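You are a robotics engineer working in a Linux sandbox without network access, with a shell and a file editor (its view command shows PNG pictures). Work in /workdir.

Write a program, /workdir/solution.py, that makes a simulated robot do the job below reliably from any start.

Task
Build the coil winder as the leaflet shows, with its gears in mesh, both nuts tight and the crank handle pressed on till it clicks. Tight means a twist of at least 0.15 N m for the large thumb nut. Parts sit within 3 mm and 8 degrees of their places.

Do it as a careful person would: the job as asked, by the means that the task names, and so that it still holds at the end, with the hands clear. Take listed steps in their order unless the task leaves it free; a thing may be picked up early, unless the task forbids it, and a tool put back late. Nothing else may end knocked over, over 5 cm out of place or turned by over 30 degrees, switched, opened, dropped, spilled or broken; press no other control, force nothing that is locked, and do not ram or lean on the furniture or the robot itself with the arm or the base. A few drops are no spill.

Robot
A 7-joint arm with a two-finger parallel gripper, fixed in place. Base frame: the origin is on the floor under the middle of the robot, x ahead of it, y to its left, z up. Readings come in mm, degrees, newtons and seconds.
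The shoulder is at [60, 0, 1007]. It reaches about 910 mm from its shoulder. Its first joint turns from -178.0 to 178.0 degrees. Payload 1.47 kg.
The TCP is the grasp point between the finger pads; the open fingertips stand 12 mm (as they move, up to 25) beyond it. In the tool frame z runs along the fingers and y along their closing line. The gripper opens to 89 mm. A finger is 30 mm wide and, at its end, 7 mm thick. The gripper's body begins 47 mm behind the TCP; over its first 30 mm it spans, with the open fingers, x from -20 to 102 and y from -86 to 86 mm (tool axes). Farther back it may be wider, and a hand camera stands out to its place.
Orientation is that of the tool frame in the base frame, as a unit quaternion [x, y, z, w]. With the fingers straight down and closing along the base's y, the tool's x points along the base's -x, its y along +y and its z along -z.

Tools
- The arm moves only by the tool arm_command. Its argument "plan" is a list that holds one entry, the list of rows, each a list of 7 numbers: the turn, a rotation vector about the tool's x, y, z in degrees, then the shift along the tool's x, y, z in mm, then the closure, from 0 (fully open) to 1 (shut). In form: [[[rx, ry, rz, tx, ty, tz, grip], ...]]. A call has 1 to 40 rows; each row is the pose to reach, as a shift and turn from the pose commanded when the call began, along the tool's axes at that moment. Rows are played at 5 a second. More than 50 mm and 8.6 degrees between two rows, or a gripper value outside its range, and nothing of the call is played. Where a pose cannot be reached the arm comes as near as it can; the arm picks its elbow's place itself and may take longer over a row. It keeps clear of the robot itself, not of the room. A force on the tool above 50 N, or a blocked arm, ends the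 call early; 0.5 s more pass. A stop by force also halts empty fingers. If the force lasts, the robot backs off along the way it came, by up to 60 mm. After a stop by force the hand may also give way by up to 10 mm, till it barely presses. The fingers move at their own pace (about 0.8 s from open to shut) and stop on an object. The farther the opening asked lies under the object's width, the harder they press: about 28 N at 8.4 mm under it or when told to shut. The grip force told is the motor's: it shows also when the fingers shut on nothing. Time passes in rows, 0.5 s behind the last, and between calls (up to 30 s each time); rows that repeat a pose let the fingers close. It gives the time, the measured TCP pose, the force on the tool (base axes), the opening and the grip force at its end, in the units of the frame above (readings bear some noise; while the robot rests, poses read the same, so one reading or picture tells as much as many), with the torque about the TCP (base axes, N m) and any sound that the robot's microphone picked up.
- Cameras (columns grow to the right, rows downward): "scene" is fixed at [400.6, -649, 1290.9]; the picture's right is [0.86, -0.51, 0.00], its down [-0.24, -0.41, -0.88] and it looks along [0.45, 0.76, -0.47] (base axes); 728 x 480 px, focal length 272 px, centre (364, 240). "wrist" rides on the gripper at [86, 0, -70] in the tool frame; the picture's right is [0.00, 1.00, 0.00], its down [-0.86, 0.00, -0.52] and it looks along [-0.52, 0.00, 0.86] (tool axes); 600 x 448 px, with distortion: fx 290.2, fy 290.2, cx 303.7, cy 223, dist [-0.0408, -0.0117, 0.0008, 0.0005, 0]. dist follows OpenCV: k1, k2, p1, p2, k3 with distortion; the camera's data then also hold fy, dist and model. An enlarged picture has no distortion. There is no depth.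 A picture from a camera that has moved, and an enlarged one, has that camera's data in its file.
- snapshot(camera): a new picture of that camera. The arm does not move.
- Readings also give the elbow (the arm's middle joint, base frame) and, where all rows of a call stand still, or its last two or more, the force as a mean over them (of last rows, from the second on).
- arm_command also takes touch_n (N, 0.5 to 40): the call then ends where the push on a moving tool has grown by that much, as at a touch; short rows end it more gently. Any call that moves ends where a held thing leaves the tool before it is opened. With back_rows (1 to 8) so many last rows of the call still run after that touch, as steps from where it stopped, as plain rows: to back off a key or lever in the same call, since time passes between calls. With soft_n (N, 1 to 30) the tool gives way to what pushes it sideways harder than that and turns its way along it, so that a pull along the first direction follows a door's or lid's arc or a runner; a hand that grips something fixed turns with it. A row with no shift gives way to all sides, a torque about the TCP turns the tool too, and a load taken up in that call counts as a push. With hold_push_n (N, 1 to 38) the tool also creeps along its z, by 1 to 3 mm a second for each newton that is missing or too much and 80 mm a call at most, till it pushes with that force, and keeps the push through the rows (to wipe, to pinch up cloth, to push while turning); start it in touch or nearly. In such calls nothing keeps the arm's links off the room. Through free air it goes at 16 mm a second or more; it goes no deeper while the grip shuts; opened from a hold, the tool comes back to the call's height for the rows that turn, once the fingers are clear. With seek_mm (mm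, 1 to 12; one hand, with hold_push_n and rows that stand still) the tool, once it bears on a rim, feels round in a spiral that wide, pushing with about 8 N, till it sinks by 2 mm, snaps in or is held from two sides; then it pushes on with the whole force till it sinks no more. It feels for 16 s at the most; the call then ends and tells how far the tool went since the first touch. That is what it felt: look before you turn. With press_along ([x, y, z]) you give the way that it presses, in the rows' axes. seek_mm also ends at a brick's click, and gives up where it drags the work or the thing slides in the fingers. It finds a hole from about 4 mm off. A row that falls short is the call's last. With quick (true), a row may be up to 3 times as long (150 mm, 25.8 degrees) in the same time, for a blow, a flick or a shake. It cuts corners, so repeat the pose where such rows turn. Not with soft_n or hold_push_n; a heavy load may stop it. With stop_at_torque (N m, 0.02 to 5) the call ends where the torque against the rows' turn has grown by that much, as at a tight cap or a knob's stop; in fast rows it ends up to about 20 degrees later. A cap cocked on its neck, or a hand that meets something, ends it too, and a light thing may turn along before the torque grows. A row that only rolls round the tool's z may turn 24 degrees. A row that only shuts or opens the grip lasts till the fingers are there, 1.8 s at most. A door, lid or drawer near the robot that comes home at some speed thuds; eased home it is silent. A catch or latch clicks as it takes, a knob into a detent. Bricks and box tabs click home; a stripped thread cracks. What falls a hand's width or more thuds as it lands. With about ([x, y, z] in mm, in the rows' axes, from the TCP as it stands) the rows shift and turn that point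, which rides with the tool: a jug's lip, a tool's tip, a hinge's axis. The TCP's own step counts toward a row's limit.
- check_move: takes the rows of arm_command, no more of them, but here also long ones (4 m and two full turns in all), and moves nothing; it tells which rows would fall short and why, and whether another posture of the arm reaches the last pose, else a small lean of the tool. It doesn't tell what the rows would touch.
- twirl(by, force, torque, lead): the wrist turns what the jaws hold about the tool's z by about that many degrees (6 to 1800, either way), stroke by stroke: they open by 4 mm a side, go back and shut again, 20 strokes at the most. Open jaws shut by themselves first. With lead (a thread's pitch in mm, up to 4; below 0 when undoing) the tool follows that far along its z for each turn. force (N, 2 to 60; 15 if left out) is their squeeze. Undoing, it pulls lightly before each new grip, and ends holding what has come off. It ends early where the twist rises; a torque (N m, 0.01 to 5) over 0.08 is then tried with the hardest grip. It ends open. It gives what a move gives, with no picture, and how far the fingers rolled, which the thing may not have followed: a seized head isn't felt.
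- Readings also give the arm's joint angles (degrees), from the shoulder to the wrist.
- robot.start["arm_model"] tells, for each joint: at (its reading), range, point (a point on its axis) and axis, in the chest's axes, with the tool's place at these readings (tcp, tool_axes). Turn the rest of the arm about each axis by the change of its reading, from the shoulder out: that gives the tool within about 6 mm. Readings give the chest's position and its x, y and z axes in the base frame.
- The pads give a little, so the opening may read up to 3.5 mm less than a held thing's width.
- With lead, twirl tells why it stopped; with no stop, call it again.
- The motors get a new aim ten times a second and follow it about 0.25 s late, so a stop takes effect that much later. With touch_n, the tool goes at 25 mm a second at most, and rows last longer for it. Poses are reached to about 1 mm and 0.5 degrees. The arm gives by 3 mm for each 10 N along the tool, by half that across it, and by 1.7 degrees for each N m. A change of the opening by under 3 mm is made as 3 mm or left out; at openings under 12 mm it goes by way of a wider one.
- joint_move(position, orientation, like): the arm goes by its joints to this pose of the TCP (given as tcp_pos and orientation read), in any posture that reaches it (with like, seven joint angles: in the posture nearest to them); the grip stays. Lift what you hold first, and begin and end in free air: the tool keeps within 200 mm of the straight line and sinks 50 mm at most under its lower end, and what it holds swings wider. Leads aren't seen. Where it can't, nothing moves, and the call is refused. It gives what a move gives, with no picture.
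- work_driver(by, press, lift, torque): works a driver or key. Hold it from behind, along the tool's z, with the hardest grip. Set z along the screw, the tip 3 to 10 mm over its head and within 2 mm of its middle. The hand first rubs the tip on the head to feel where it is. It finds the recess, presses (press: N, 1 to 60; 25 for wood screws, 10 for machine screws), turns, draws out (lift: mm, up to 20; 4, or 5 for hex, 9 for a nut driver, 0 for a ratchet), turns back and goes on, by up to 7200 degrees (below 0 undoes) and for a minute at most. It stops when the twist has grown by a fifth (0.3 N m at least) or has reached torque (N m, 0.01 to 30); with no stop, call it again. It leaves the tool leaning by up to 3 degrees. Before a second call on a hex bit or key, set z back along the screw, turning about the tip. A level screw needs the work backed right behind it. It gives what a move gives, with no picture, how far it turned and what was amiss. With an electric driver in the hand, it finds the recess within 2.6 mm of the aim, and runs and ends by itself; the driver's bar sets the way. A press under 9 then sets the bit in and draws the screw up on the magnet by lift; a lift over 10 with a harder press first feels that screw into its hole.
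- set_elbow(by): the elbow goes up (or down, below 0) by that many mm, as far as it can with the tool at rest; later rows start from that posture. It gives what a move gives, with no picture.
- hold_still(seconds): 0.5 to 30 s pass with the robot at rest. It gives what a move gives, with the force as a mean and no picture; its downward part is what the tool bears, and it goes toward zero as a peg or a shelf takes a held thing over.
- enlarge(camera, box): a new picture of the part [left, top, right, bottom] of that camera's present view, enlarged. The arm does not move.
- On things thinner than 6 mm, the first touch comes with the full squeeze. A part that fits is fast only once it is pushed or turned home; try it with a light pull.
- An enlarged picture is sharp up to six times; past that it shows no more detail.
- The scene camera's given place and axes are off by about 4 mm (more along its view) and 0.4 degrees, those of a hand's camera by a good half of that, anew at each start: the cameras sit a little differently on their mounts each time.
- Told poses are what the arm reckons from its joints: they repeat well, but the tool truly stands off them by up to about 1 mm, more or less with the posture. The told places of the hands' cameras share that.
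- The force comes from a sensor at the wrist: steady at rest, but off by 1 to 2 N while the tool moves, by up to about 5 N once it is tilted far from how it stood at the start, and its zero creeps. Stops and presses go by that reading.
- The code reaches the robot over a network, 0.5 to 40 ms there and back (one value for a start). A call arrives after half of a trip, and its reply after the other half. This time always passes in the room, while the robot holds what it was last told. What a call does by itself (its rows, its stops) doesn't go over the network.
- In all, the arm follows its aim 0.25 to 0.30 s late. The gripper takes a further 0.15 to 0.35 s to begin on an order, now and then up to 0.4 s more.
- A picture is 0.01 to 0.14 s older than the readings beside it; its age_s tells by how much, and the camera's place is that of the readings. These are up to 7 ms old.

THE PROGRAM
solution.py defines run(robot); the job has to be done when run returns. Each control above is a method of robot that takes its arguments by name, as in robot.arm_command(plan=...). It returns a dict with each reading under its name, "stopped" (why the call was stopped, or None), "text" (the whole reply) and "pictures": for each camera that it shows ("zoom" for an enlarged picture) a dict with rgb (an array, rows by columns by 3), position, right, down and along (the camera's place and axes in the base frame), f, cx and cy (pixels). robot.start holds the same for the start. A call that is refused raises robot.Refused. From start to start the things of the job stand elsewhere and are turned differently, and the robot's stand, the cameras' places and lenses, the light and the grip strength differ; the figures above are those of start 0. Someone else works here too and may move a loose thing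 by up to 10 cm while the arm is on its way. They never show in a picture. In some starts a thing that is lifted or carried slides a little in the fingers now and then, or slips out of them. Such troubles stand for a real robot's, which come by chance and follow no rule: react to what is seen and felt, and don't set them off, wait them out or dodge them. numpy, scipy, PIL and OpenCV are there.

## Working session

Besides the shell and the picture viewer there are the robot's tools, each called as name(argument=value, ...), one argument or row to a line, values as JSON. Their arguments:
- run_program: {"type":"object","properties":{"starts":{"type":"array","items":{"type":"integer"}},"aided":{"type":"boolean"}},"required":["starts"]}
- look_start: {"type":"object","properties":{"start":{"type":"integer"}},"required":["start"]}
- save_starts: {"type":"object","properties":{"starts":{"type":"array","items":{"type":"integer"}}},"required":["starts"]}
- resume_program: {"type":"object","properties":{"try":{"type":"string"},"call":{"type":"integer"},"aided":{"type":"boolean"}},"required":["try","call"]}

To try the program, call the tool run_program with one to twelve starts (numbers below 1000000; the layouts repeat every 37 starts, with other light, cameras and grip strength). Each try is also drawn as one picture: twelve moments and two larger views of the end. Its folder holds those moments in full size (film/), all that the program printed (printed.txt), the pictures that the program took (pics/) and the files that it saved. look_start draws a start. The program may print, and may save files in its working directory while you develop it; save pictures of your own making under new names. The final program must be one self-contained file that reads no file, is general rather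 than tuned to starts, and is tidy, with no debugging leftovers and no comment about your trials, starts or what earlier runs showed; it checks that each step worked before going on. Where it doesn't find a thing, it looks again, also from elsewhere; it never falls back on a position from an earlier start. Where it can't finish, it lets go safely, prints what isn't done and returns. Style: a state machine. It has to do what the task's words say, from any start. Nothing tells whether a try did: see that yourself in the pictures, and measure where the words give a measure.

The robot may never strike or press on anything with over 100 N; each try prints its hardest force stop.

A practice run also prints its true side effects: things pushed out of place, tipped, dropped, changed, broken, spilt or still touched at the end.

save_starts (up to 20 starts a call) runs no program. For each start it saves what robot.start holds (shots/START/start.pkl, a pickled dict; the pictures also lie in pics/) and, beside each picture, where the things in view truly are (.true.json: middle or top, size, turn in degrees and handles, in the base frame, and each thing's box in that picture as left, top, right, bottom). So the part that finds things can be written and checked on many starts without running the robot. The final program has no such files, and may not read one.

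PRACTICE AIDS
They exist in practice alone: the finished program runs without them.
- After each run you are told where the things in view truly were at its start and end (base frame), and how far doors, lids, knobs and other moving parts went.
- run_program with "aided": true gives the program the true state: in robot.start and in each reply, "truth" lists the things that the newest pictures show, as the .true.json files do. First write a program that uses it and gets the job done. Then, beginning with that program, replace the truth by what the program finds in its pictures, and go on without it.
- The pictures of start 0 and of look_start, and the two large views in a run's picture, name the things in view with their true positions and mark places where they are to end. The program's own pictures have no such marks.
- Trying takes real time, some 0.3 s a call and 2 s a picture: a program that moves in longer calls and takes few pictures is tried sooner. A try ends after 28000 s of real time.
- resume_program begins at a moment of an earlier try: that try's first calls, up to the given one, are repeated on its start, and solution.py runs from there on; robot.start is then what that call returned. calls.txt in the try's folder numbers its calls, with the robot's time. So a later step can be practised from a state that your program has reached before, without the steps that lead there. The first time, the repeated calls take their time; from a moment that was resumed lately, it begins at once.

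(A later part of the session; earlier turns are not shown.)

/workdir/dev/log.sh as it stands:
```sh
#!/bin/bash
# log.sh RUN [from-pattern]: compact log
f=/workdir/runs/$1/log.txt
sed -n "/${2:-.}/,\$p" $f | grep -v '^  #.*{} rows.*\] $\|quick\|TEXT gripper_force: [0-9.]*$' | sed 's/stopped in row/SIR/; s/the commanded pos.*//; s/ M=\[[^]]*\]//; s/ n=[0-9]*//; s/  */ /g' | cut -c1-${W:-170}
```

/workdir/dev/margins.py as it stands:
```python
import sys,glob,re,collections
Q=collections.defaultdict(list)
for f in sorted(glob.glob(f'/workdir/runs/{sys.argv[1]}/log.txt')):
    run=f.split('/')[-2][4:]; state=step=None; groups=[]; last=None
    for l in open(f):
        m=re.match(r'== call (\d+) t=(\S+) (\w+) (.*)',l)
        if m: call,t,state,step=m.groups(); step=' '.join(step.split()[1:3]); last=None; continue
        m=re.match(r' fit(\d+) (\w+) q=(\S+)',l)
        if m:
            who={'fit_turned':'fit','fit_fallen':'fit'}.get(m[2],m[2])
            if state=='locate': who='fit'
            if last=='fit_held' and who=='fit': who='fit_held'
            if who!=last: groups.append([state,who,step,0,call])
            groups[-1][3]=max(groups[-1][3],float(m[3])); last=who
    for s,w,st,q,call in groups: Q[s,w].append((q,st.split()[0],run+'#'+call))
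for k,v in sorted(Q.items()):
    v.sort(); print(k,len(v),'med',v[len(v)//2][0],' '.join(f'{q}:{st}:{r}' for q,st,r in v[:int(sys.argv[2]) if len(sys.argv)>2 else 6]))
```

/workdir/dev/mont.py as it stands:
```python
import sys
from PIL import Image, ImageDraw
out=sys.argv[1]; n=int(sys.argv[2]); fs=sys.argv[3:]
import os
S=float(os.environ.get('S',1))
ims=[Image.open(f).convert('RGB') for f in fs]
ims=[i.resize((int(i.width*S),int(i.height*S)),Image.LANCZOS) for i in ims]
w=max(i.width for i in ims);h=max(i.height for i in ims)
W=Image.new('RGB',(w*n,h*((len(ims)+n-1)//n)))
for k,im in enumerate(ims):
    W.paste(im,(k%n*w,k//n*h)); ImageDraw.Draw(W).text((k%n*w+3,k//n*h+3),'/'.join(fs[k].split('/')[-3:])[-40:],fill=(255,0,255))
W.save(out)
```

```bash
cd /workdir; dev/log.sh 030_start76 "call 74 " | head -60 | cut -c1-190; S=0.6 python3 dev/mont.py /tmp/m.png 3 runs/030_start76/fit042*.jpg runs/030_start76/fit043*.jpg runs/030_start76/fit049*.jpg
```

```text
== call 74 t=118.9 pick the teal gear on the middle pin
grasp 2.9 (np.float64(21.494218331060154), np.float64(16.0)) False 0.0002553397045996605
 #76 {'touch_n': 6} rows=14 t=124.0 p=[600.4, 539.1, 766.1] F=[-0.1, 0.0, 0.4] w=70.0 q=[37, 66, 13, 53, -7, 47, -22] 
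 fit033 pick q=1.00 d=[ 0.02 -0.16 0.33 0. -0. 0. ] at=[601.41 541.98 729.72] yaw=146.4 tilt=0.0
 fit034 fit_held q=0.98 d=[ 0.07 0.28 -0.05 0.19 -0.37 0. ] at=[601.36 542.9 794.89] yaw=146.4 tilt=0.4
== call 80 t=127.8 aim the teal gear on the middle pin
 TRUTH teal double gear [588.0, 456.0, 741.0] yaw -36.0 tilt 0
 #81 {} rows=20 t=130.2 p=[577.2, 398.0, 839.5] F=[0.1, 0.0, 0.4] w=0.0 q=[20, 36, 18, 96, -3, 36, -32] SIR 8: the held thing left the tool; 
 TEXT [None] gripper_force: 9.6
SETBACK the arm stopped on its way: SIR 8: the held thing left the tool; 
== call 81 t=130.2 recover the teal gear on the middle pin
 #84 hold_still {'seconds': 2} rows= t=135.4 p=[577.0, 398.3, 839.3] F=[-0.1, 0.0, 0.3] w=62.8 q=[20, 36, 18, 96, -3, 36, -32] 
 TEXT [None] mean force: [-0.15, 0.07, 0.32] | gripper_force: 0.1
== call 85 t=135.4 inspect the teal gear on the middle pin
== call 86 t=138.2 check the teal gear on the middle pin
 fit035 refined q=0.80 d=[-0.2 -0.2 -0. 0. 0. -0.01] at=[567.92 217.48 730.03] yaw=-95.9 tilt=0.0
 fit036 refined q=0.80 d=[-0.2 -0.21 -0. 0. 0. 0.48] at=[567.92 217.47 730.03] yaw=-96.0 tilt=0.0
 fit037 fit_turned q=0.06 d=[ 0.16 0.13 -0.09 -0. 0. -0.08] at=[568.08 217.61 742.94] yaw=160.3 tilt=0.0
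 fit038 fit_turned q=0.09 d=[-0.01 -0.4 0.08 0. 0. -0.52] at=[567.91 218.28 753.91] yaw=-147.6 tilt=0.0
 fit039 fit_turned q=0.07 d=[-0.07 0.14 -0. -0. -0. -0.02] at=[567.85 217.32 751.43] yaw=-147.1 tilt=0.0
over 10.876429164437354
SETBACK the teal gear is not seen at its place
== call 88 t=138.2 recover the teal gear on the middle pin
 #91 hold_still {'seconds': 2} rows= t=143.4 p=[567.9, 217.9, 824.8] F=[0.0, 0.1, 0.2] w=62.8 q=[6, 27, 20, 107, -12, 48, -69] 
 TEXT [None] mean force: [0.04, 0.07, 0.22] | gripper_force: 0.1
== call 92 t=143.4 locate the teal gear on the middle pin
 fit040 fit_turned q=1.00 d=[-0.14 -0.2 -0.44 0. -0. -0.3 ] at=[587.89 456.76 729.56] yaw=143.7 tilt=0.0
== call 95 t=147.4 pick the teal gear on the middle pin
grasp 0.4 (np.float64(32.828854137694265), np.float64(0.0)) False 0.0005689163470031184
 #97 {'touch_n': 6} rows=14 t=153.1 p=[588.4, 456.5, 762.9] F=[0.2, 0.0, 0.4] w=70.0 q=[34, 63, 14, 56, -13, 63, -27] 
 fit041 pick q=1.00 d=[-0.22 -0.41 -0.26 0. -0. -0. ] at=[587.67 456.35 729.3 ] yaw=143.7 tilt=0.0
 fit042 fit_held q=1.00 d=[ 0.15 0.24 0.9 -0.03 -0.7 -0.06] at=[587.85 456.87 795.02] yaw=143.7 tilt=0.7
== call 101 t=157.2 aim the teal gear on the middle pin
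 fit043 fit_held q=0.09 d=[-0.06 0.24 -0.06 -0.33 0.55 -0.63] at=[540.58 170.43 801.25] yaw=143.1 tilt=0.7
 fit044 fit_held q=0.09 d=[ 1.01 0.37 0.13 -0.43 -2.66 1.47] at=[541.07 168.55 807.75] yaw=145.2 tilt=2.5
 fit045 fit_held q=0.12 d=[ 0.28 -0.52 -0.37 -1.55 -0.64 -0.43] at=[538.02 159.64 801.72] yaw=143.5 tilt=8.2
 fit046 fit_held q=0.11 d=[ 0.27 0.17 0.12 0.25 -1.51 1.06] at=[538.95 163.58 806.42] yaw=144.9 tilt=7.9
 fit047 fit_held q=0.10 d=[-0.65 -0.1 -0.34 0.59 0.72 1.92] at=[540.23 170.89 801.99] yaw=146.3 tilt=13.5
 fit048 fit_held q=0.12 d=[-0.05 0.12 0.08 0.39 -0.1 1.34] at=[541.34 172.87 813.63] yaw=145.5 tilt=14.6
 fit049 fit_turned q=0.08 d=[-0.58 0.26 0.65 -1. 1.32 -0.56] at=[540.86 171.72 790.07] yaw=143.1 tilt=1.6
SETBACK the teal gear is not seen between the fingers
== call 103 t=160.9 recover the teal gear on the middle pin
== call 104 t=162.5 aim the teal gear on the middle pin
 fit050 fit_held q=0.09 d=[ 0.05 0.18 -0.07 -0.22 0.3 -0.46] at=[540.73 170.25 802.15] yaw=143.3 tilt=0.4
 fit051 fit_held q=0.11 d=[ 0.88 0.03 -0.2 -0.8 -2.64 1.72] at=[540.98 168.09 808.32] yaw=145.4 tilt=2.6
 fit052 fit_held q=0.12 d=[ 0.29 0.41 0.74 -0.37 -1.76 1.26] at=[538.08 160.45 803.74] yaw=145.2 tilt=6.9
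 fit053 fit_held q=0.12 d=[ 0.26 0.52 0.27 0.17 -0.95 0.88] at=[538.99 163.81 807.48] yaw=144.7 tilt=7.6
 fit054 fit_held q=0.09 d=[-1.15 0.62 0.17 0.37 1.87 0.58] at=[539.97 172.16 804.12] yaw=145.1 tilt=14.1
 fit055 fit_held q=0.11 d=[ 0.05 0.03 -0.04 0.47 -0.06 1.07] at=[541.49 172.66 814.42] yaw=145.2 tilt=14.6
 fit056 fit_turned q=0.11 d=[-0.21 0.26 0.27 -0.21 0.71 -0.37] at=[538.14 161.66 808.79] yaw=-153.6 tilt=0.8
SETBACK the teal gear is not seen between the fingers
== call 106 t=163.9 recover the teal gear on the middle pin
== call 107 t=165.4 aim the teal gear on the middle pin
 fit057 fit_held q=0.10 d=[-0.04 0.23 -0.18 0.17 0.45 -0.46] at=[539.96 169.57 802.1 ] yaw=143.7 tilt=0.2
 fit058 fit_held q=0.12 d=[ 0.7 1.04 1.06 -0.65 -0.69 1.42] at=[540.13 168.35 808.93] yaw=145.6 tilt=1.2
 fit059 fit_held q=0.12 d=[-0.48 0.01 -0.14 1.07 -0.21 1.01] at=[536.89 159.97 804.32] yaw=145.4 tilt=6.0
 fit060 fit_held q=0.12 d=[ 0.16 0.82 0.55 0.5 -1.24 1.42] at=[538.25 163.36 807.81] yaw=145.7 tilt=7.8
 fit061 fit_held q=0.10 d=[ 0.29 0.57 0.57 0.78 -0.76 2.16] at=[540.33 170.04 803.17] yaw=147.0 tilt=13.2
 fit062 fit_held q=0.12 d=[ 0.03 0.51 0.26 0.7 -0.43 1.53] at=[540.75 172.4 814.76] yaw=146.2 tilt=14.7
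 fit063 fit_turned q=0.09 d=[ 0.19 0.73 0.98 -0.54 -0.63 0.33] at=[541.39 170.67 791.36] yaw=-119.5 tilt=1.1
```

View /tmp/m.png

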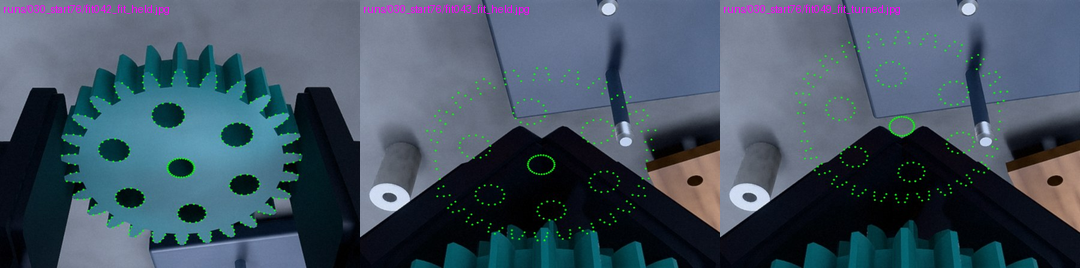

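```bash
cd /workdir; cat dev/x_dev.py | head -90; cat dev/lib.py
```

```text
import pickle, base64, os, time, traceback
from PIL import Image
np.set_printoptions(precision=2, suppress=True, linewidth=200)
class Counted:
    def __init__(s, robot): s._r = robot; s.n = 0; s.start = robot.start; s.Refused = robot.Refused; s.t = 0
    def __getattr__(s, name):
        f = getattr(s._r, name)
        def g(**k):
            s.n += 1; r = f(**k); s.t = r.get('time_s', s.t); s.last = r; watch(r, s.n)
            if name not in ('snapshot', 'enlarge'): LOG.write(f"  #{s.n} {name.replace('arm_command', '')} {({a: b for a, b in k.items() if a not in ('plan', 'press_along', 'position', 'orientation', 'like')})} rows={len(k['plan'][0]) if 'plan' in k else ''} t={r.get('time_s')} p={r.get('tcp_pos')} F={r.get('force')} M={r.get('wrist_torque')} w={r.get('gripper_width')} q={[round(a) for a in r.get('joint angles', [])]} {(r.get('stopped') or '')[:90]}\n")
            if name not in ('arm_command', 'snapshot', 'enlarge') or r.get('stopped') or any(w in r.get('text', '') for w in ('heard',)): LOG.write(f'    TEXT [{r.get("heard")}] ' + ' | '.join(l for l in r['text'].split('\n') if not l.startswith(('time_s', 'tcp_pos', 'orient', 'force', 'wrist_t', 'gripper_w', 'joint', 'elbow', 'chest', 'stopped in'))) + '\n')
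            return r
        return g
FITS = {}; LOG = None; JOB = None; SEEN = [0]
def say(*a):
    LOG.write(' '.join(str(x) for x in a) + '\n'); LOG.flush()
_refine = refine
def refine(views, shape, T, sigma, others=(), reaches=(2.5, 1.5, 0.9, 0.5, 0.3, 0.3)):
    fit = _refine(views, shape, T, sigma, others, reaches)
    import sys
    SEEN[0] += 1; who = sys._getframe(1).f_code.co_name
    d = difference(fit.T, T); d[3:] *= 57.3
    say(f' fit{SEEN[0]:03d} {who} q={fit.quality:.2f} n={sum(len(m[1]) for m in fit.matches)} d={d} at={fit.T[:3, 3]} yaw={yaw_of(fit.T):.1f} tilt={tilt_of(fit.T):.1f}')
    FITS[SEEN[0]] = dict(who=who, T=fit.T, prior=T, q=fit.quality, sigma=sigma, step=STEPS.index(JOB.step) if JOB.step else None, views=[dict(f=v.f, cx=v.cx, told=v.told, camera=v.camera, opening=v.opening) for v in views])
    ims = []
    for v in views:
        im = v.rgb.copy(); p, t = v.edges(shape, fit.T, others)
        for u in v.project(apply(fit.T, p)): cv2.circle(im, tuple(np.round(u * 16).astype(int)), 16, (0, 255, 0), -1, cv2.LINE_AA, 4)
        ims.append(im)
    h = max(i.shape[0] for i in ims)
    Image.fromarray(np.concatenate([np.pad(i, ((0, h - i.shape[0]), (0, 0), (0, 0))) for i in ims], 1)).save(f'fit{SEEN[0]:03d}_{who}.jpg', quality=88)
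    return fit
KINDS = [ORANGE, TEAL, YELLOW, RISER, PILLAR, PLATE, NUT, WHEEL, BOBBIN, HANDLE]
def pack(o):
    if isinstance(o, Step): return ('@step', STEPS.index(o))
    if isinstance(o, Kind): return ('@kind', KINDS.index(o))
    if isinstance(o, View): return None
    if isinstance(o, np.ndarray): return ('@np', o.tolist())
    if isinstance(o, np.generic): return o.item()
    if isinstance(o, dict): return ('@dict', [(pack(k), pack(v)) for k, v in o.items()])
    if isinstance(o, (list, tuple, set)): return ('@' + type(o).__name__, [pack(x) for x in o])
    if type(o).__name__ in ('Room', 'Wall', 'Blob', 'Grasp'): return ('@obj', type(o).__name__, pack(o.__dict__))
    return o
def unpack(o):
    if not isinstance(o, tuple): return o
    k = o[0]
    if k == '@step': return STEPS[o[1]]
    if k == '@kind': return KINDS[o[1]]
    if k == '@np': return np.array(o[1])
    if k == '@dict': return {unpack(a): unpack(b) for a, b in o[1]}
    if k == '@obj':
        x = globals()[o[1]].__new__(globals()[o[1]]); x.__dict__.update(unpack(o[2])); return x
    return {'@list': list, '@tuple': tuple, '@set': set}[k](unpack(x) for x in o[1])
RESUME = None; STOP = None
def begin(robot):
    global LOG, JOB
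    LOG = open('log.txt', 'w'); r = Counted(robot); job = JOB = Job(r); state = job.survey
    if RESUME:
        s = pickle.loads(base64.b64decode(RESUME))
        job.__dict__.update(unpack(s['job'])); job.arm.correction = unpack(s['correction']); job.arm.grip = s['grip']; r.n = s['n']
        state = getattr(job, s['state'])
    return r, job, state
STATES = {}
TRUE = {}
def watch(rep, n):
    for x in rep.get('truth') or []:
        if not any(w in x['name'] for w in ('winder base', 'crank gear', 'double gear', 'spindle gear', 'purple riser', 'walnut', 'white pillar', 'red hand', 'blue bobbin', 'large thumb', 'crank handle')): continue
        L = TRUE.setdefault(x['name'], []); k = (np.array(x['centre']), x['tilt'])
        if not any(np.linalg.norm(k[0] - a) < 3 and abs(k[1] - b) < 4 for a, b in L):
            L.append(k)
            if 'tcp_pos' in rep and (np.linalg.norm(k[0] - rep['tcp_pos']) > 45 or rep['gripper_force'] < 3):
                if n > 20: LOG.write(f"  TRUTH {x['name']} {x['centre']} yaw {x['yaw']} tilt {x['tilt']}\n")
def mark(r, job, state):
    say(f'== call {r.n} t={r.t} {state.__name__} {job.step.name if job.step else ""}')
    STATES[r.n] = dict(job=pack({k: v for k, v in job.__dict__.items() if k not in ('arm', 'robot')}), correction=pack(job.arm.correction), grip=job.arm.grip, n=r.n, state=state.__name__)
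def finish():
    pickle.dump(STATES, open('states.pkl', 'wb')); pickle.dump(FITS, open('fits.pkl', 'wb')); LOG.close()
def run(robot):
    r, job, state = begin(robot)
    try:
        while state and not (STOP and STOP(job, state)):
            mark(r, job, state); state = job.advance(state) if hasattr(job, 'advance') else state()
    except Exception as e:
        say(traceback.format_exc()); print('EXC', repr(e), 'call', r.n, job.step.name if job.step else '')
    finish()
import glob,pickle,json,sys,re
for f in sorted(glob.glob('/workdir/src/*.py')): exec(compile(open(f).read(),f,'exec'))
from PIL import Image
np.set_printoptions(precision=2,suppress=True,linewidth=160)
def draw(view,shape,T,others=(),S=1,im=None):
    if im is None: im=cv2.resize(view.rgb,None,fx=S,fy=S,interpolation=cv2.INTER_CUBIC)
    p,t=view.edges(shape,T,others)
    for u in view.project(apply(T,p)): cv2.circle(im,tuple(np.round(((u+.5)*S-.5)*16).astype(int)),16,(0,255,0),-1,cv2.LINE_AA,4)
    return im
def save(ims,name,n=3):
    h=max(i.shape[0] for i in ims);w=max(i.shape[1] for i in ims)
    W=np.zeros((h*((len(ims)+n-1)//n),w*n,3),np.uint8)
    for k,i in enumerate(ims): W[k//n*h:k//n*h+i.shape[0],k%n*w:k%n*w+i.shape[1]]=i
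    Image.fromarray(W).save(name)
def loadpic(path):
    d=json.load(open(path[:-4]+'.json')); d={k:(np.array(v) if isinstance(v,list) else v) for k,v in d.items()}
    d['rgb']=np.array(Image.open(path).convert('RGB')); return d
def truth(s):
    t={}
    for c in('scene','wrist'):
        for th in json.load(open(f'/workdir/shots/{s%37}/pics/000_{c}.true.json'))['things']: t[(th['name'],tuple(th['centre']))]=th
    return list(t.values())

def fitviews(run, n):
    """(record, views) of fit number n in a run folder"""
    rec = pickle.load(open(f'/workdir/runs/{run}/fits.pkl', 'rb'))[n]; out = []
    for v in rec['views']:
        for j in sorted(glob.glob(f'/workdir/runs/{run}/pics/*.json')):
            d = json.load(open(j))
            if 'f' in d and abs(d['f'] - v['f']) < .2 and abs(d['cx'] - .5 - v['cx']) < .2 and np.abs(np.array(d['position']) - v['told'][:3, 3]).max() < .06:
                w = View(loadpic(j[:-5] + '.png'), np.eye(4), v['opening']); w.camera = v['camera']; out.append(w); break
    return rec, out

_x = open('/workdir/dev/x_dev.py').read()
exec(_x[_x.index('KINDS = ['):_x.index('RESUME = None')])
def loadstate(run, call=None, state=None):
    """the job's attributes at a call (or at the last entry into a state)"""
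    S = pickle.load(open(f'/workdir/runs/{run}/states.pkl', 'rb'))
    if call is None: call = max(k for k, v in S.items() if state in (None, v['state']))
    job = Job.__new__(Job); job.__dict__.update(unpack(S[call]['job'])); job.room.__dict__.setdefault('snags', []); job.correction = unpack(S[call]['correction']); return job
def say(*a): pass
```

```bash
cd /workdir; grep -n '#9[7-9] \|#10[0-9] \|TRUTH' runs/030_start76/log.txt | cut -c1-210 | head -20; tail -12 runs/030_start76/log.txt | cut -c1-200; ls runs/030_start76/film; ls runs/030_start76/pics | tail -8
```

```text
115:  TRUTH teal double gear [588.0, 456.0, 741.0] yaw -36.0 tilt 0
145:  #97  {'touch_n': 6} rows=14 t=153.1 p=[588.4, 456.5, 762.9] F=[0.2, 0.0, 0.4] M=[-0.01, 0.04, -0.01] w=70.0 q=[34, 63, 14, 56, -13, 63, -27] 
147:  #99  {} rows=2 t=155.2 p=[588.2, 456.4, 763.1] F=[0.1, 0.1, 0.2] M=[-0.04, 0.04, 0.0] w=55.6 q=[34, 62, 14, 56, -13, 63, -27] 
148:  #100  {} rows=7 t=157.2 p=[587.5, 457.0, 827.9] F=[0.0, 0.2, 0.2] M=[-0.04, 0.01, 0.0] w=55.6 q=[34, 58, 14, 53, -13, 70, -28] 
151:  #102  {} rows=16 t=160.9 p=[540.9, 170.0, 834.2] F=[0.1, 0.1, 0.0] M=[-0.05, 0.03, -0.01] w=52.0 q=[6, 18, 14, 117, -6, 46, -50] 
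161:  #104  {} rows=2 t=162.5 p=[541.0, 170.2, 835.0] F=[0.0, 0.2, -0.1] M=[-0.04, 0.02, 0.0] w=52.0 q=[6, 18, 14, 117, -6, 46, -50] 
163:  #105  {} rows=4 t=163.9 p=[541.0, 170.2, 834.9] F=[0.0, 0.2, 0.0] M=[-0.05, 0.02, 0.0] w=52.0 q=[6, 18, 14, 117, -6, 46, -50] 
173:  #107  {} rows=2 t=165.4 p=[541.0, 170.2, 834.9] F=[-0.1, 0.2, 0.0] M=[-0.06, 0.0, 0.0] w=52.0 q=[6, 18, 14, 117, -6, 46, -50] 
175:  #108  {} rows=4 t=166.7 p=[540.0, 169.7, 834.8] F=[0.1, 0.1, -0.1] M=[-0.03, 0.02, -0.01] w=52.0 q=[6, 18, 14, 117, -6, 46, -50] 
255:  TRUTH teal double gear [443.0, 377.0, 836.0] yaw -66.0 tilt 1
257:  TRUTH teal double gear [443.0, 377.0, 866.0] yaw -66.0 tilt 1
259:  TRUTH teal double gear [395.0, 330.0, 1054.0] yaw -66.0 tilt 1
 fit102 fit_held q=0.15 n=246 d=[-0.62  0.09  0.17  1.1   0.52  0.22] at=[439.56 374.85 801.87] yaw=114.6 tilt=7.6
 fit103 fit_held q=0.07 n=236 d=[ 0.53  0.81  0.84 -0.61  1.65 -0.61] at=[432.85 367.87 793.67] yaw=114.5 tilt=15.4
 fit104 fit_held q=0.11 n=255 d=[ 0.14 -0.85 -0.29  0.12 -0.02 -0.18] at=[445.26 378.75 806.56] yaw=114.5 tilt=14.3
 fit105 fit_turned q=0.14 n=223 d=[ 0.16  0.37 -0.09  0.64 -0.65  0.3 ] at=[436.38 370.05 800.12] yaw=-155.4 tilt=1.1
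SETBACK the teal gear is not seen between the fingers
== call 126 t=185.7 retire the teal gear on the middle pin
  TRUTH teal double gear [443.0, 377.0, 836.0] yaw -66.0 tilt 1
  #127  {} rows=2 t=187.5 p=[442.7, 377.2, 827.3] F=[0.0, 0.2, 0.5] M=[-0.05, 0.03, -0.01] w=55.6 q=[29, 24, 16, 111, -8, 46, 6] 
  TRUTH teal double gear [443.0, 377.0, 866.0] yaw -66.0 tilt 1
  #128  {} rows=4 t=188.8 p=[442.6, 377.0, 857.8] F=[0.2, 0.1, -0.1] M=[-0.03, 0.05, -0.01] w=54.8 q=[29, 21, 17, 110, -7, 50, 5] 
  TRUTH teal double gear [395.0, 330.0, 1054.0] yaw -66.0 tilt 1
  #129  {} rows=12 t=191.7 p=[394.7, 329.6, 1045.2] F=[0.1, 0.1, -0.1] M=[-0.03, 0.04, -0.01] w=54.8 q=[26, -2, 18, 106, 0, 76, 0] 
00_0s.png
01_14s.png
02_37s.png
03_49s.png
04_63s.png
05_86s.png
06_98s.png
07_119s.png
08_133s.png
09_147s.png
10_173s.png
11_192s.png
142_zoom.json
142_zoom.png
145_zoom.json
145_zoom.png
149_zoom.json
149_zoom.png
151_zoom.json
151_zoom.png
```

```bash
cd /workdir; cat src/50_arm.py
```

```text
# ---------------------------------------------------------------- the arm


class Setback(Exception):
    """A step did not work out."""


def resampled(poses, mm, degrees, eased=True):
    """Poses along the way through the given ones (without the first), at most mm and degrees apart."""
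    steps = [difference(b, a) for a, b in zip(poses, poses[1:])]
    lengths = [max(np.linalg.norm(s[:3]) / mm, math.degrees(np.linalg.norm(s[3:])) / degrees, 1e-6) for s in steps]
    marks = np.r_[0, np.cumsum(lengths)]
    count = math.ceil(marks[-1] * (1.3 if eased else 1.0))
    shares = np.arange(1, count + 1) / count
    if eased:
        shares = (shares + (1 - np.cos(np.pi * shares)) / 2) / 2
    places = np.minimum(np.interp(shares * marks[-1], marks, np.arange(len(marks))), len(steps) - 1e-9)
    return [nudged(poses[int(place)], steps[int(place)] * (place % 1)) for place in places]


class Arm:
    """Moves the hand and takes pictures, in terms of poses in the base frame."""

    def __init__(self, robot):
        self.robot = robot
        self.correction = np.eye(4)
        self.grip = 1 - robot.start['gripper_width'] / FULL_OPENING
        self.lens = None
        self.clicked = False
        self._take(robot.start)

    def _take(self, reply, aim=None):
        """Notes a reply; aim, the pose that rows count from, is the measured one unless it is known better."""
        self.reply = reply
        self.clicked |= any(sound in str(reply.get('heard', '')) for sound in ('click', 'snap'))
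        self.opening = float(reply['gripper_width'])
        self.tool = pose(Rotation.from_quat(reply['orientation']).as_matrix(), reply['tcp_pos'])
        known = aim is not None and not reply['stopped'] and np.linalg.norm(difference(aim, self.tool)[:3]) < 2.0
        self.aim = nudged(aim, 0.3 * difference(self.tool, aim)) if known else self.tool
        return reply

    @property
    def force(self):
        return np.array(self.reply.get('mean force', self.reply['force']), float)

    @property
    def twist(self):
        """The torque on the hand about the vertical, which a nut's resistance raises."""
        return self.reply['wrist_torque'][2]

    @property
    def flipped(self):
        """Whether the wrist is bent the other way than the planning takes it to be."""
        angles = self.reply['joint angles']
        return angles[5] < 0 or abs(angles[4]) > 140

    def view(self):
        """The wrist camera's whole picture."""
        self.lens = View(self.robot.snapshot(camera='wrist')['pictures']['wrist'], self.correction, round(self.opening))
        return self.lens

    def zoom(self, centre, radius):
        """An enlarged picture of the ball of this radius about centre."""
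        lens = self.lens or self.view()
        x, y, depth = apply(inverse(self.tool @ MOUNT @ self.correction), centre)
        scale, size = lens.f / max(depth, 30.0), np.array([lens.width, lens.height], float)
        half = np.minimum(np.array([1.34, 1.0]) * max(37.0, radius * scale), size / 2)
        middle = np.clip((lens.cx + x * scale, lens.cy + y * scale), half, size - half)
        box = [int(round(v)) for v in np.r_[middle - half, middle + half]]
        picture = self.robot.enlarge(camera='wrist', box=box)['pictures']['zoom']
        return View(picture, self.correction, round(self.opening))

    def zooms(self, kind, T):
        return [self.zoom(apply(T, centre), radius) for centre, radius in kind.spots]

    def rows(self, poses):
        steps = [inverse(self.aim) @ T for T in poses]
        grip = float(np.clip(self.grip, 0, 1))
        return [[*np.degrees(vector_of(S[:3, :3])).tolist(), *S[:3, 3].tolist(), grip] for S in steps]

    def play(self, poses, **options):
        """Goes through the poses; returns why it stopped early, or None."""
        for first in range(0, len(poses), 40):
            batch = poses[first:first + 40]
            reply = self._take(self.robot.arm_command(plan=[self.rows(batch)], **options), batch[-1])
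            if reply['stopped']:
                return reply['stopped']
        return None

    def follow(self, *ways, mm=30.0, degrees=6.0):
        """Goes through free air along each of the ways, a list of poses, slowing down between them."""
        poses, start = [], self.aim
        for way in ways:
            poses += resampled([start] + list(way), mm, degrees)
            start = way[-1]
        stopped = self.play(poses + [start])
        if stopped:
            raise Setback(f'the arm stopped on its way: {stopped}')

    def move(self, *goals, **options):
        self.follow(*([goal] for goal in goals), **options)

    def rise(self, height):
        self.move(shifted(self.aim, height * UP), mm=15.0)

    def settle(self, goal):
        """Moves to goal, and again if the arm ends far off."""
        for _ in range(2):
            error = difference(goal, self.tool)
            if np.linalg.norm(error[:3]) < 0.8 and math.degrees(np.linalg.norm(error[3:])) < 0.25:
                return
            self.move(goal, mm=15.0)

    def feel(self, goal, newtons, mm):
        """Goes towards goal by mm a row until it touches something; returns whether it did."""
        return self.play(resampled([self.aim, goal], mm, 2.0, eased=False), touch_n=newtons) is not None

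    def seek(self, newtons, mm):
        """Presses straight down, feeling round for a way in."""
        self.play([self.aim] * 2, hold_push_n=newtons, seek_mm=mm, press_along=(-self.aim[2, :3]).tolist())

    def open_to(self, opening):
        self.grip = 1 - min(opening, FULL_OPENING) / FULL_OPENING
        self.play([self.aim] * 2)

    def shut(self):
        self.grip = 1.0
        self.play([self.aim] * 2)

    def lift_elbow(self):
        """Brings the elbow back to the top when it has wandered to one side."""
        sideways = direction(heading(wrist_joint(self.tool)) + 90)
        if abs((self.reply['elbow'] - SHOULDER) @ sideways) > 70:
            self._take(self.robot.set_elbow(by=150))

    def jump(self, goal, like):
        """Goes by the joints, to the posture nearest to like."""
        self._take(self.robot.joint_move(position=goal[:3, 3].tolist(), like=[float(a) for a in like],
                                         orientation=Rotation.from_matrix(goal[:3, :3]).as_quat().tolist()))
```

```bash
cd /workdir; python3 dev/margins.py '030_*' 4 2>&1 | cut -c1-200 | head -40; for r in 74 75 81; do echo "--- $r"; grep -n 'SETBACK\|TRUTH' runs/030_start$r/log.txt | cut -c1-140; done
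```

```text
('aim', 'fit') 55 med 0.96 0.78:wheel:start54#377 0.84:wheel:start78#501 0.86:bobbin:start81#469 0.87:bobbin:start82#460
('aim', 'fit_held') 273 med 0.83 0.12:teal:start76#101 0.12:teal:start76#104 0.12:teal:start76#107 0.62:pillar:start55#156
('aim', 'measure_pins') 103 med 0.95 0.33:nut:start75#414 0.38:nut:start75#423 0.52:pillar:start74#137 0.55:pillar:start78#187
('aim', 'refined') 136 med 0.84 0.66:yellow:start78#137 0.67:nut:start78#422 0.71:wheel:start78#501 0.72:nut:start56#230
('check', 'fit') 146 med 0.9 0.09:teal:start76#86 0.7:nut:start78#490 0.72:nut:start74#283 0.72:yellow:start75#129
('check', 'refined') 146 med 0.81 0.56:orange:start77#43 0.6:handle:start74#486 0.62:bobbin:start79#525 0.63:orange:start80#43
('find_base', 'calibrate') 12 med 0.94 0.73:orange:start80#16 0.88:orange:start74#16 0.92:orange:start78#16 0.92:orange:start81#16
('find_base', 'fit_base') 12 med 0.96 0.92:orange:start74#16 0.94:orange:start81#16 0.95:orange:start78#16 0.96:orange:start54#16
('give_up', 'fit_held') 1 med 0.15 0.15:teal:start76#124
('insert', 'fit_held') 23 med 0.92 0.73:pillar:start75#150 0.79:yellow:start79#117 0.81:yellow:start54#122 0.84:handle:start54#463
('locate', 'fit') 185 med 0.8 0.04:handle:start81#482 0.05:handle:start80#435 0.06:handle:start74#424 0.06:yellow:start77#97
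('pick', 'fit_held') 153 med 0.81 0.39:handle:start74#449 0.54:handle:start55#435 0.54:handle:start81#488 0.6:handle:start55#415
('pick', 'pick') 157 med 0.85 0.05:yellow:start78#108 0.53:handle:start55#415 0.68:nut:start81#328 0.69:yellow:start56#113
('refind_base', 'refined') 2 med 0.75 0.73:nut:start75#419 0.75:nut:start75#428
('set_down', 'fit_held') 22 med 0.76 0.13:teal:start76#110 0.13:teal:start76#113 0.13:teal:start76#119 0.14:teal:start76#116
--- 74
649:SETBACK the fingers met something on their way to the handle
672:SETBACK the fingers met something on their way to the handle
719:  TRUTH black crank handle [399.0, 372.0, 738.0] yaw 151.0 tilt 88
748:SETBACK the handle is not seen between the fingers
804:  TRUTH red hand wheel [545.0, 379.0, 789.0] yaw 85.0 tilt 4
--- 75
610:SETBACK the place of the nut is not seen where it was
627:SETBACK the place of the nut is not seen where it was
875:  TRUTH red hand wheel [533.0, 237.0, 789.0] yaw 54.0 tilt 4
--- 81
279:SETBACK the arm stopped on its way: stopped in row 6: the held thing left the tool; the commanded pose is now the measured one
356:  TRUTH orange crank gear [511.0, 310.0, 766.0] yaw -97.0 tilt 0
357:  TRUTH teal double gear [506.0, 272.0, 754.0] yaw -97.0 tilt 0
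358:  TRUTH purple riser [502.0, 234.0, 750.0] yaw 111.0 tilt 0
359:  TRUTH yellow spindle gear [502.0, 234.0, 772.0] yaw 175.0 tilt 0
360:  TRUTH walnut top plate [507.0, 272.0, 771.0] yaw 83.0 tilt 0
361:  TRUTH white pillar [496.0, 185.0, 755.0] yaw -1.0 tilt 0
496:  TRUTH large thumb nut [451.0, 59.0, 742.0] yaw 168.0 tilt 91
499:SETBACK the arm stopped on its way: stopped in row 6: the held thing left the tool; the commanded pose is now the measured one
532:  TRUTH large thumb nut [414.0, 380.0, 737.0] yaw -134.0 tilt 0
557:SETBACK the arm stopped on its way: stopped in row 5: the held thing left the tool; the commanded pose is now the measured one
```

```bash
cd /workdir; sed -n '604,612p' runs/030_start75/log.txt | cut -c1-170; echo; sed -n '636,652p;660,673p;735,750p' runs/030_start74/log.txt | cut -c1-190; echo;  sed -n '330,356p' runs/030_start81/log.txt | cut -c1-210
```

```text
== call 414 t=607.4 aim the nut at the yellow end
  #415  {} rows=37 t=615.5 p=[525.1, 96.9, 830.7] F=[-0.1, -0.6, 0.4] M=[0.06, -0.02, 0.01] w=22.4 q=[-8, 13, 20, 126, -6, 42, -137] 
 fit165 fit_held q=0.79 n=104 d=[ 0.02 -0.01 -0.08  0.02  0.07  0.  ] at=[524.84  96.83 802.32] yaw=152.6 tilt=0.1
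 fit166 refined q=0.83 n=553 d=[-0.7   0.07 -0.    0.   -0.   -0.02] at=[511.21 204.76 730.04] yaw=-123.3 tilt=0.0
 fit167 refined q=0.83 n=556 d=[-0.18  0.42  0.   -0.    0.   -0.11] at=[510.72 204.11 730.04] yaw=-123.4 tilt=0.0
 fit168 measure_pins q=0.33 n=24 d=[-0.17 -0.25 -0.    0.   -0.   -0.  ] at=[512.04 205.51 730.03] yaw=-123.3 tilt=0.0
SETBACK the place of the nut is not seen where it was
== call 418 t=615.5 recover the nut at the yellow end
  #419  {} rows=2 t=616.9 p=[525.1, 96.8, 830.7] F=[-0.3, -0.4, 0.6] M=[0.04, -0.05, 0.02] w=22.4 q=[-8, 13, 19, 126, -6, 42, -137] 

 fit211 fit_fallen q=0.16 n=186 d=[-0.14  0.28 -0.24 -0.    0.    0.  ] at=[499.19 166.   756.66] yaw=-180.0 tilt=180.0
 fit212 fit_fallen q=0.14 n=186 d=[-0.97  0.03  0.04  0.   -0.    0.  ] at=[500.35 170.75 756.94] yaw=-180.0 tilt=180.0
 fit213 fit_fallen q=0.77 n=181 d=[-1.63  0.01 -0.09  0.61 -0.06 -6.57] at=[492.28 154.32 738.28] yaw=78.3 tilt=87.4
 fit214 fit_fallen q=0.22 n=196 d=[-0.51 -0.07  0.31 -2.93  0.89  1.45] at=[501.98 180.49 738.68] yaw=-106.3 tilt=84.9
 fit215 fit_fallen q=0.09 n=167 d=[ 0.03  0.6   0.11  0.3   0.08 -1.36] at=[489.18 179.16 738.47] yaw=-73.0 tilt=88.3
 fit216 fit_fallen q=0.19 n=193 d=[-0.03  0.61  0.06 -3.36  0.2   2.78] at=[496.71 181.76 739.37] yaw=-90.4 tilt=88.6
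 fit217 fit_fallen q=0.19 n=181 d=[-1.54 -0.44  0.01 -0.69  0.25 -2.58] at=[492.62 154.45 739.32] yaw=-110.6 tilt=92.7
 fit218 fit_fallen q=0.13 n=176 d=[-0.36 -0.09  0.01 -0.5  -0.15 -6.17] at=[497.13 152.81 739.32] yaw=-77.8 tilt=92.5
== call 409 t=693.7 pick the handle on the wheel
grasp 10.2 (np.float64(-124.54176092488001), np.float64(45.0)) True 87.39016190438862
  #410  {} rows=33 t=702.3 p=[497.3, 176.2, 823.7] F=[1.3, -1.2, 0.1] M=[0.15, 0.14, -0.16] w=32.0 q=[39, 37, -4, 94, -26, 86, 149] 
  #411  {'touch_n': 6} rows=13 t=705.4 p=[498.0, 176.8, 772.3] F=[1.5, -1.4, 0.0] M=[0.15, 0.16, -0.19] w=32.0 q=[39, 42, -4, 94, -26, 80, 151] stopped in row 13: the force on the tool chang
    TEXT [None] gripper_force: 0.1
SETBACK the fingers met something on their way to the handle
== call 411 t=705.4 recover the handle on the wheel
  #412  {} rows=2 t=706.4 p=[497.1, 176.9, 772.2] F=[1.1, -1.3, 0.9] M=[0.22, 0.1, -0.16] w=32.0 q=[39, 42, -4, 94, -26, 80, 151] 
  #413  {} rows=8 t=708.5 p=[497.6, 177.0, 850.4] F=[1.1, -1.2, -0.2] M=[0.12, 0.14, -0.15] w=32.0 q=[40, 34, -4, 94, -26, 88, 147] 
 fit222 fit_fallen q=0.17 n=186 d=[ 0.05  0.92  0.   -0.    0.   -0.  ] at=[500.96 172.48 756.9 ] yaw=180.0 tilt=180.0
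 fit223 fit_fallen q=0.78 n=181 d=[ 0.69 -0.65 -0.18  0.64 -0.14  5.5 ] at=[492.43 154.08 738.19] yaw=78.3 tilt=87.3
 fit224 fit_fallen q=0.15 n=197 d=[-1.26 -0.23  0.31 -2.28  0.67  1.5 ] at=[501.82 180.16 738.68] yaw=-106.1 tilt=85.6
 fit225 fit_fallen q=0.15 n=183 d=[-1.91 -0.52  0.    0.18  0.1   5.3 ] at=[486.84 178.88 738.37] yaw=-67.7 tilt=88.2
 fit226 fit_fallen q=0.17 n=201 d=[-0.29  0.15 -0.18 -0.57  0.2  -1.28] at=[499.79 180.54 739.13] yaw=71.1 tilt=91.4
 fit227 fit_fallen q=0.18 n=181 d=[-0.15 -0.84  0.1   1.6  -0.41  3.46] at=[494.59 153.88 739.41] yaw=-113.1 tilt=90.4
 fit228 fit_fallen q=0.15 n=159 d=[-0.45  0.69  0.06  0.07  0.03  0.79] at=[496.63 154.41 739.37] yaw=-71.4 tilt=91.9
== call 418 t=718.3 pick the handle on the wheel
grasp 18.1 (np.float64(-124.43584397179859), np.float64(45.0)) True 87.3450868069729
  #419  {} rows=33 t=727.0 p=[497.1, 176.0, 823.8] F=[0.8, -1.1, 0.2] M=[0.13, 0.09, -0.12] w=32.0 q=[39, 37, -4, 94, -26, 86, 148] 
  #420  {'touch_n': 6} rows=13 t=730.0 p=[498.2, 176.8, 773.0] F=[0.9, -1.8, 1.9] M=[0.35, 0.05, -0.15] w=32.0 q=[39, 42, -4, 94, -26, 80, 151] stopped in row 13: the force on the tool chang
    TEXT [None] gripper_force: 0.0
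SETBACK the fingers met something on their way to the handle
== call 420 t=730.0 recover the handle on the wheel
grasp 4.6 (np.float64(11.402515709576818), np.float64(-25.000000000000004)) True 88.12171751884803
  #450  {} rows=10 t=786.2 p=[405.6, 383.1, 824.6] F=[0.8, -0.6, 0.1] M=[0.09, 0.11, -0.08] w=32.4 q=[36, 39, 18, 86, -14, 82, -2] 
  #451  {'touch_n': 6} rows=13 t=789.4 p=[406.5, 383.4, 759.3] F=[0.6, -0.8, -0.4] M=[0.1, 0.1, -0.07] w=32.4 q=[37, 45, 17, 87, -16, 75, 0] 
  #452  {} rows=2 t=790.3 p=[406.5, 383.4, 759.6] F=[0.4, -1.2, -0.4] M=[0.14, 0.08, -0.07] w=32.4 q=[37, 45, 17, 87, -16, 75, 0] 
 fit262 pick q=0.74 n=140 d=[-0.67 -0.75 -0.4  -0.09  0.05 -0.  ] at=[391.63 359.56 737.79] yaw=-4.7 tilt=88.2
  #454  {} rows=2 t=791.7 p=[405.4, 383.2, 759.8] F=[0.9, -0.8, -0.1] M=[0.1, 0.13, -0.08] w=17.6 q=[37, 45, 17, 87, -16, 75, 0] 
  #455  {} rows=7 t=793.7 p=[406.0, 383.5, 825.6] F=[0.7, -1.0, -0.1] M=[0.14, 0.1, -0.09] w=17.6 q=[36, 39, 18, 85, -14, 82, -2] 
 fit263 fit_held q=0.32 n=103 d=[ 0.49 -0.01 -0.01  0.18 -0.35  0.  ] at=[392.15 359.44 803.69] yaw=-1.6 tilt=87.9
 fit264 fit_held q=0.39 n=102 d=[-0.42 -1.54 -0.42 -0.07 -1.3   0.  ] at=[392.66 360.32 803.98] yaw=-3.9 tilt=87.6
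 fit265 fit_held q=0.29 n=104 d=[ 1.56  2.86 -0.11  3.41 -1.88 -0.  ] at=[397.53 369.58 809.44] yaw=-50.8 tilt=91.3
 fit266 fit_held q=0.36 n=102 d=[-0.95 -2.44  1.87 -5.87  2.66  0.  ] at=[392.56 360.15 803.93] yaw=-1.7 tilt=87.6
 fit267 fit_held q=0.21 n=125 d=[ 0.17 -0.78  0.38  2.03  4.89 -0.  ] at=[389.49 354.71 805.26] yaw=-127.2 tilt=102.9
 fit268 fit_held q=0.36 n=97 d=[-1.95 -3.14 -0.53 -2.87  1.04  0.01] at=[390.31 357.35 797.81] yaw=41.1 tilt=77.2
SETBACK the handle is not seen between the fingers
== call 456 t=793.7 recover the handle on the wheel
  #457  {} rows=4 t=795.3 p=[405.7, 383.4, 853.3] F=[0.6, -0.9, -0.3] M=[0.12, 0.09, -0.08] w=17.6 q=[36, 37, 18, 84, -13, 86, -2] 

 fit129 fit_fallen q=0.28 n=186 d=[-1.33 -0.53 -0.49  1.87 -4.2   1.12] at=[374.73 168.89 740.96] yaw=24.5 tilt=94.6
 fit130 fit_fallen q=0.29 n=198 d=[ 0.33  0.13  0.24  1.48  0.85 -0.07] at=[374.71 157.27 741.69] yaw=119.8 tilt=88.3
 fit131 fit_fallen q=0.24 n=186 d=[ 0.47 -0.01 -0.46 -0.64  1.65 -3.48] at=[372.54 167.41 740.99] yaw=-160.6 tilt=88.2
 fit132 fit_fallen q=0.21 n=172 d=[-0.38 -0.51 -0.18  0.37 -0.74  3.06] at=[363.81 163.62 741.27] yaw=28.2 tilt=89.2
 fit133 fit_fallen q=0.24 n=193 d=[ 0.43 -0.13 -0.   -0.78 -0.38 -4.63] at=[368.31 168.28 741.45] yaw=-66.3 tilt=89.1
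== call 204 t=324.3 pick the nut at the orange end
grasp 1.6 (np.float64(1.6885374297141311), np.float64(-5.0)) False 0.00013986000677992325
  #205  {} rows=6 t=327.3 p=[367.2, 166.1, 823.8] F=[-0.2, -0.1, 0.1] M=[0.01, -0.04, 0.0] w=37.7 q=[4, -5, 24, 148, 3, 42, -4] 
  #206  {'touch_n': 6} rows=14 t=330.7 p=[367.6, 165.9, 758.4] F=[-0.2, 0.0, -0.1] M=[0.0, -0.03, 0.01] w=37.7 q=[4, 7, 23, 149, -6, 29, 3] 
 fit134 pick q=0.82 n=166 d=[ 0.21 -0.13  0.08  0.   -0.    0.  ] at=[366.91 165.04 729.77] yaw=-0.0 tilt=0.0
  #208  {} rows=2 t=332.3 p=[367.7, 165.9, 758.5] F=[-0.1, 0.2, 0.0] M=[-0.01, -0.03, 0.01] w=22.9 q=[4, 7, 23, 149, -6, 29, 3] 
  #209  {} rows=7 t=334.3 p=[367.2, 165.9, 823.8] F=[-0.3, -0.1, -0.6] M=[-0.01, -0.04, 0.0] w=22.9 q=[4, -5, 24, 148, 3, 42, -4] 
 fit135 fit_held q=0.86 n=122 d=[-0.13 -0.09 -0.08 -0.03  0.11  0.  ] at=[366.19 165.08 795.08] yaw=-0.0 tilt=0.1
== call 210 t=334.3 aim the nut at the orange end
  #211  {} rows=35 t=341.9 p=[586.9, 361.8, 831.2] F=[-0.2, -0.1, -0.5] M=[-0.01, -0.04, 0.01] w=22.9 q=[10, 44, 35, 85, -32, 57, -120] 
  #212 set_elbow {'by': 150} rows= t=343.1 p=[586.5, 363.0, 831.3] F=[-0.3, -0.2, -0.8] M=[-0.01, -0.03, 0.02] w=22.9 q=[25, 39, 14, 87, -15, 52, -129] 
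    TEXT [None] gripper_force: 27.6 | out of reach, approached as far as the arm can: row 1
 fit136 fit_held q=0.75 n=121 d=[ 0.04  0.01 -0.07  0.17 -0.09 -0.  ] at=[587.15 362.44 802.76] yaw=143.1 tilt=0.3
 fit137 refined q=0.80 n=473 d=[ 0.29 -0.98  0.    0.    0.   -0.06] at=[507.6  273.77 729.98] yaw=-96.7 tilt=0.0
 fit138 refined q=0.74 n=472 d=[ 0.24  0.64  0.    0.    0.   -0.07] at=[507.56 273.39 729.98] yaw=-96.7 tilt=0.0
 fit139 measure_pins q=1.00 n=24 d=[ 0.15 -0.05  0.02  0.   -0.   -0.  ] at=[507.75 273.72 730.  ] yaw=-96.7 tilt=0.0
  #216  {} rows=6 t=345.3 p=[516.7, 360.5, 817.0] F=[-0.3, -0.1, -0.5] M=[0.0, -0.06, 0.02] w=22.9 q=[26, 30, 16, 104, -16, 45, -124] 
 fit140 fit_held q=0.76 n=121 d=[ 0.16 -0.   -0.16  0.03  0.01  0.  ] at=[517.77 360.71 787.85] yaw=143.6 tilt=0.4
  #218  {} rows=2 t=346.3 p=[516.8, 360.8, 811.3] F=[-0.3, -0.1, -0.2] M=[0.0, -0.05, 0.01] w=22.9 q=[26, 31, 15, 104, -16, 44, -124] 
  #219  {} rows=2 t=347.3 p=[517.2, 360.8, 812.2] F=[-0.3, 0.0, -0.4] M=[-0.02, -0.04, 0.01] w=22.9 q=[26, 31, 15, 103, -16, 45, -123] 
== call 219 t=347.3 insert the nut at the orange end
  TRUTH orange crank gear [511.0, 310.0, 766.0] yaw -97.0 tilt 0
```

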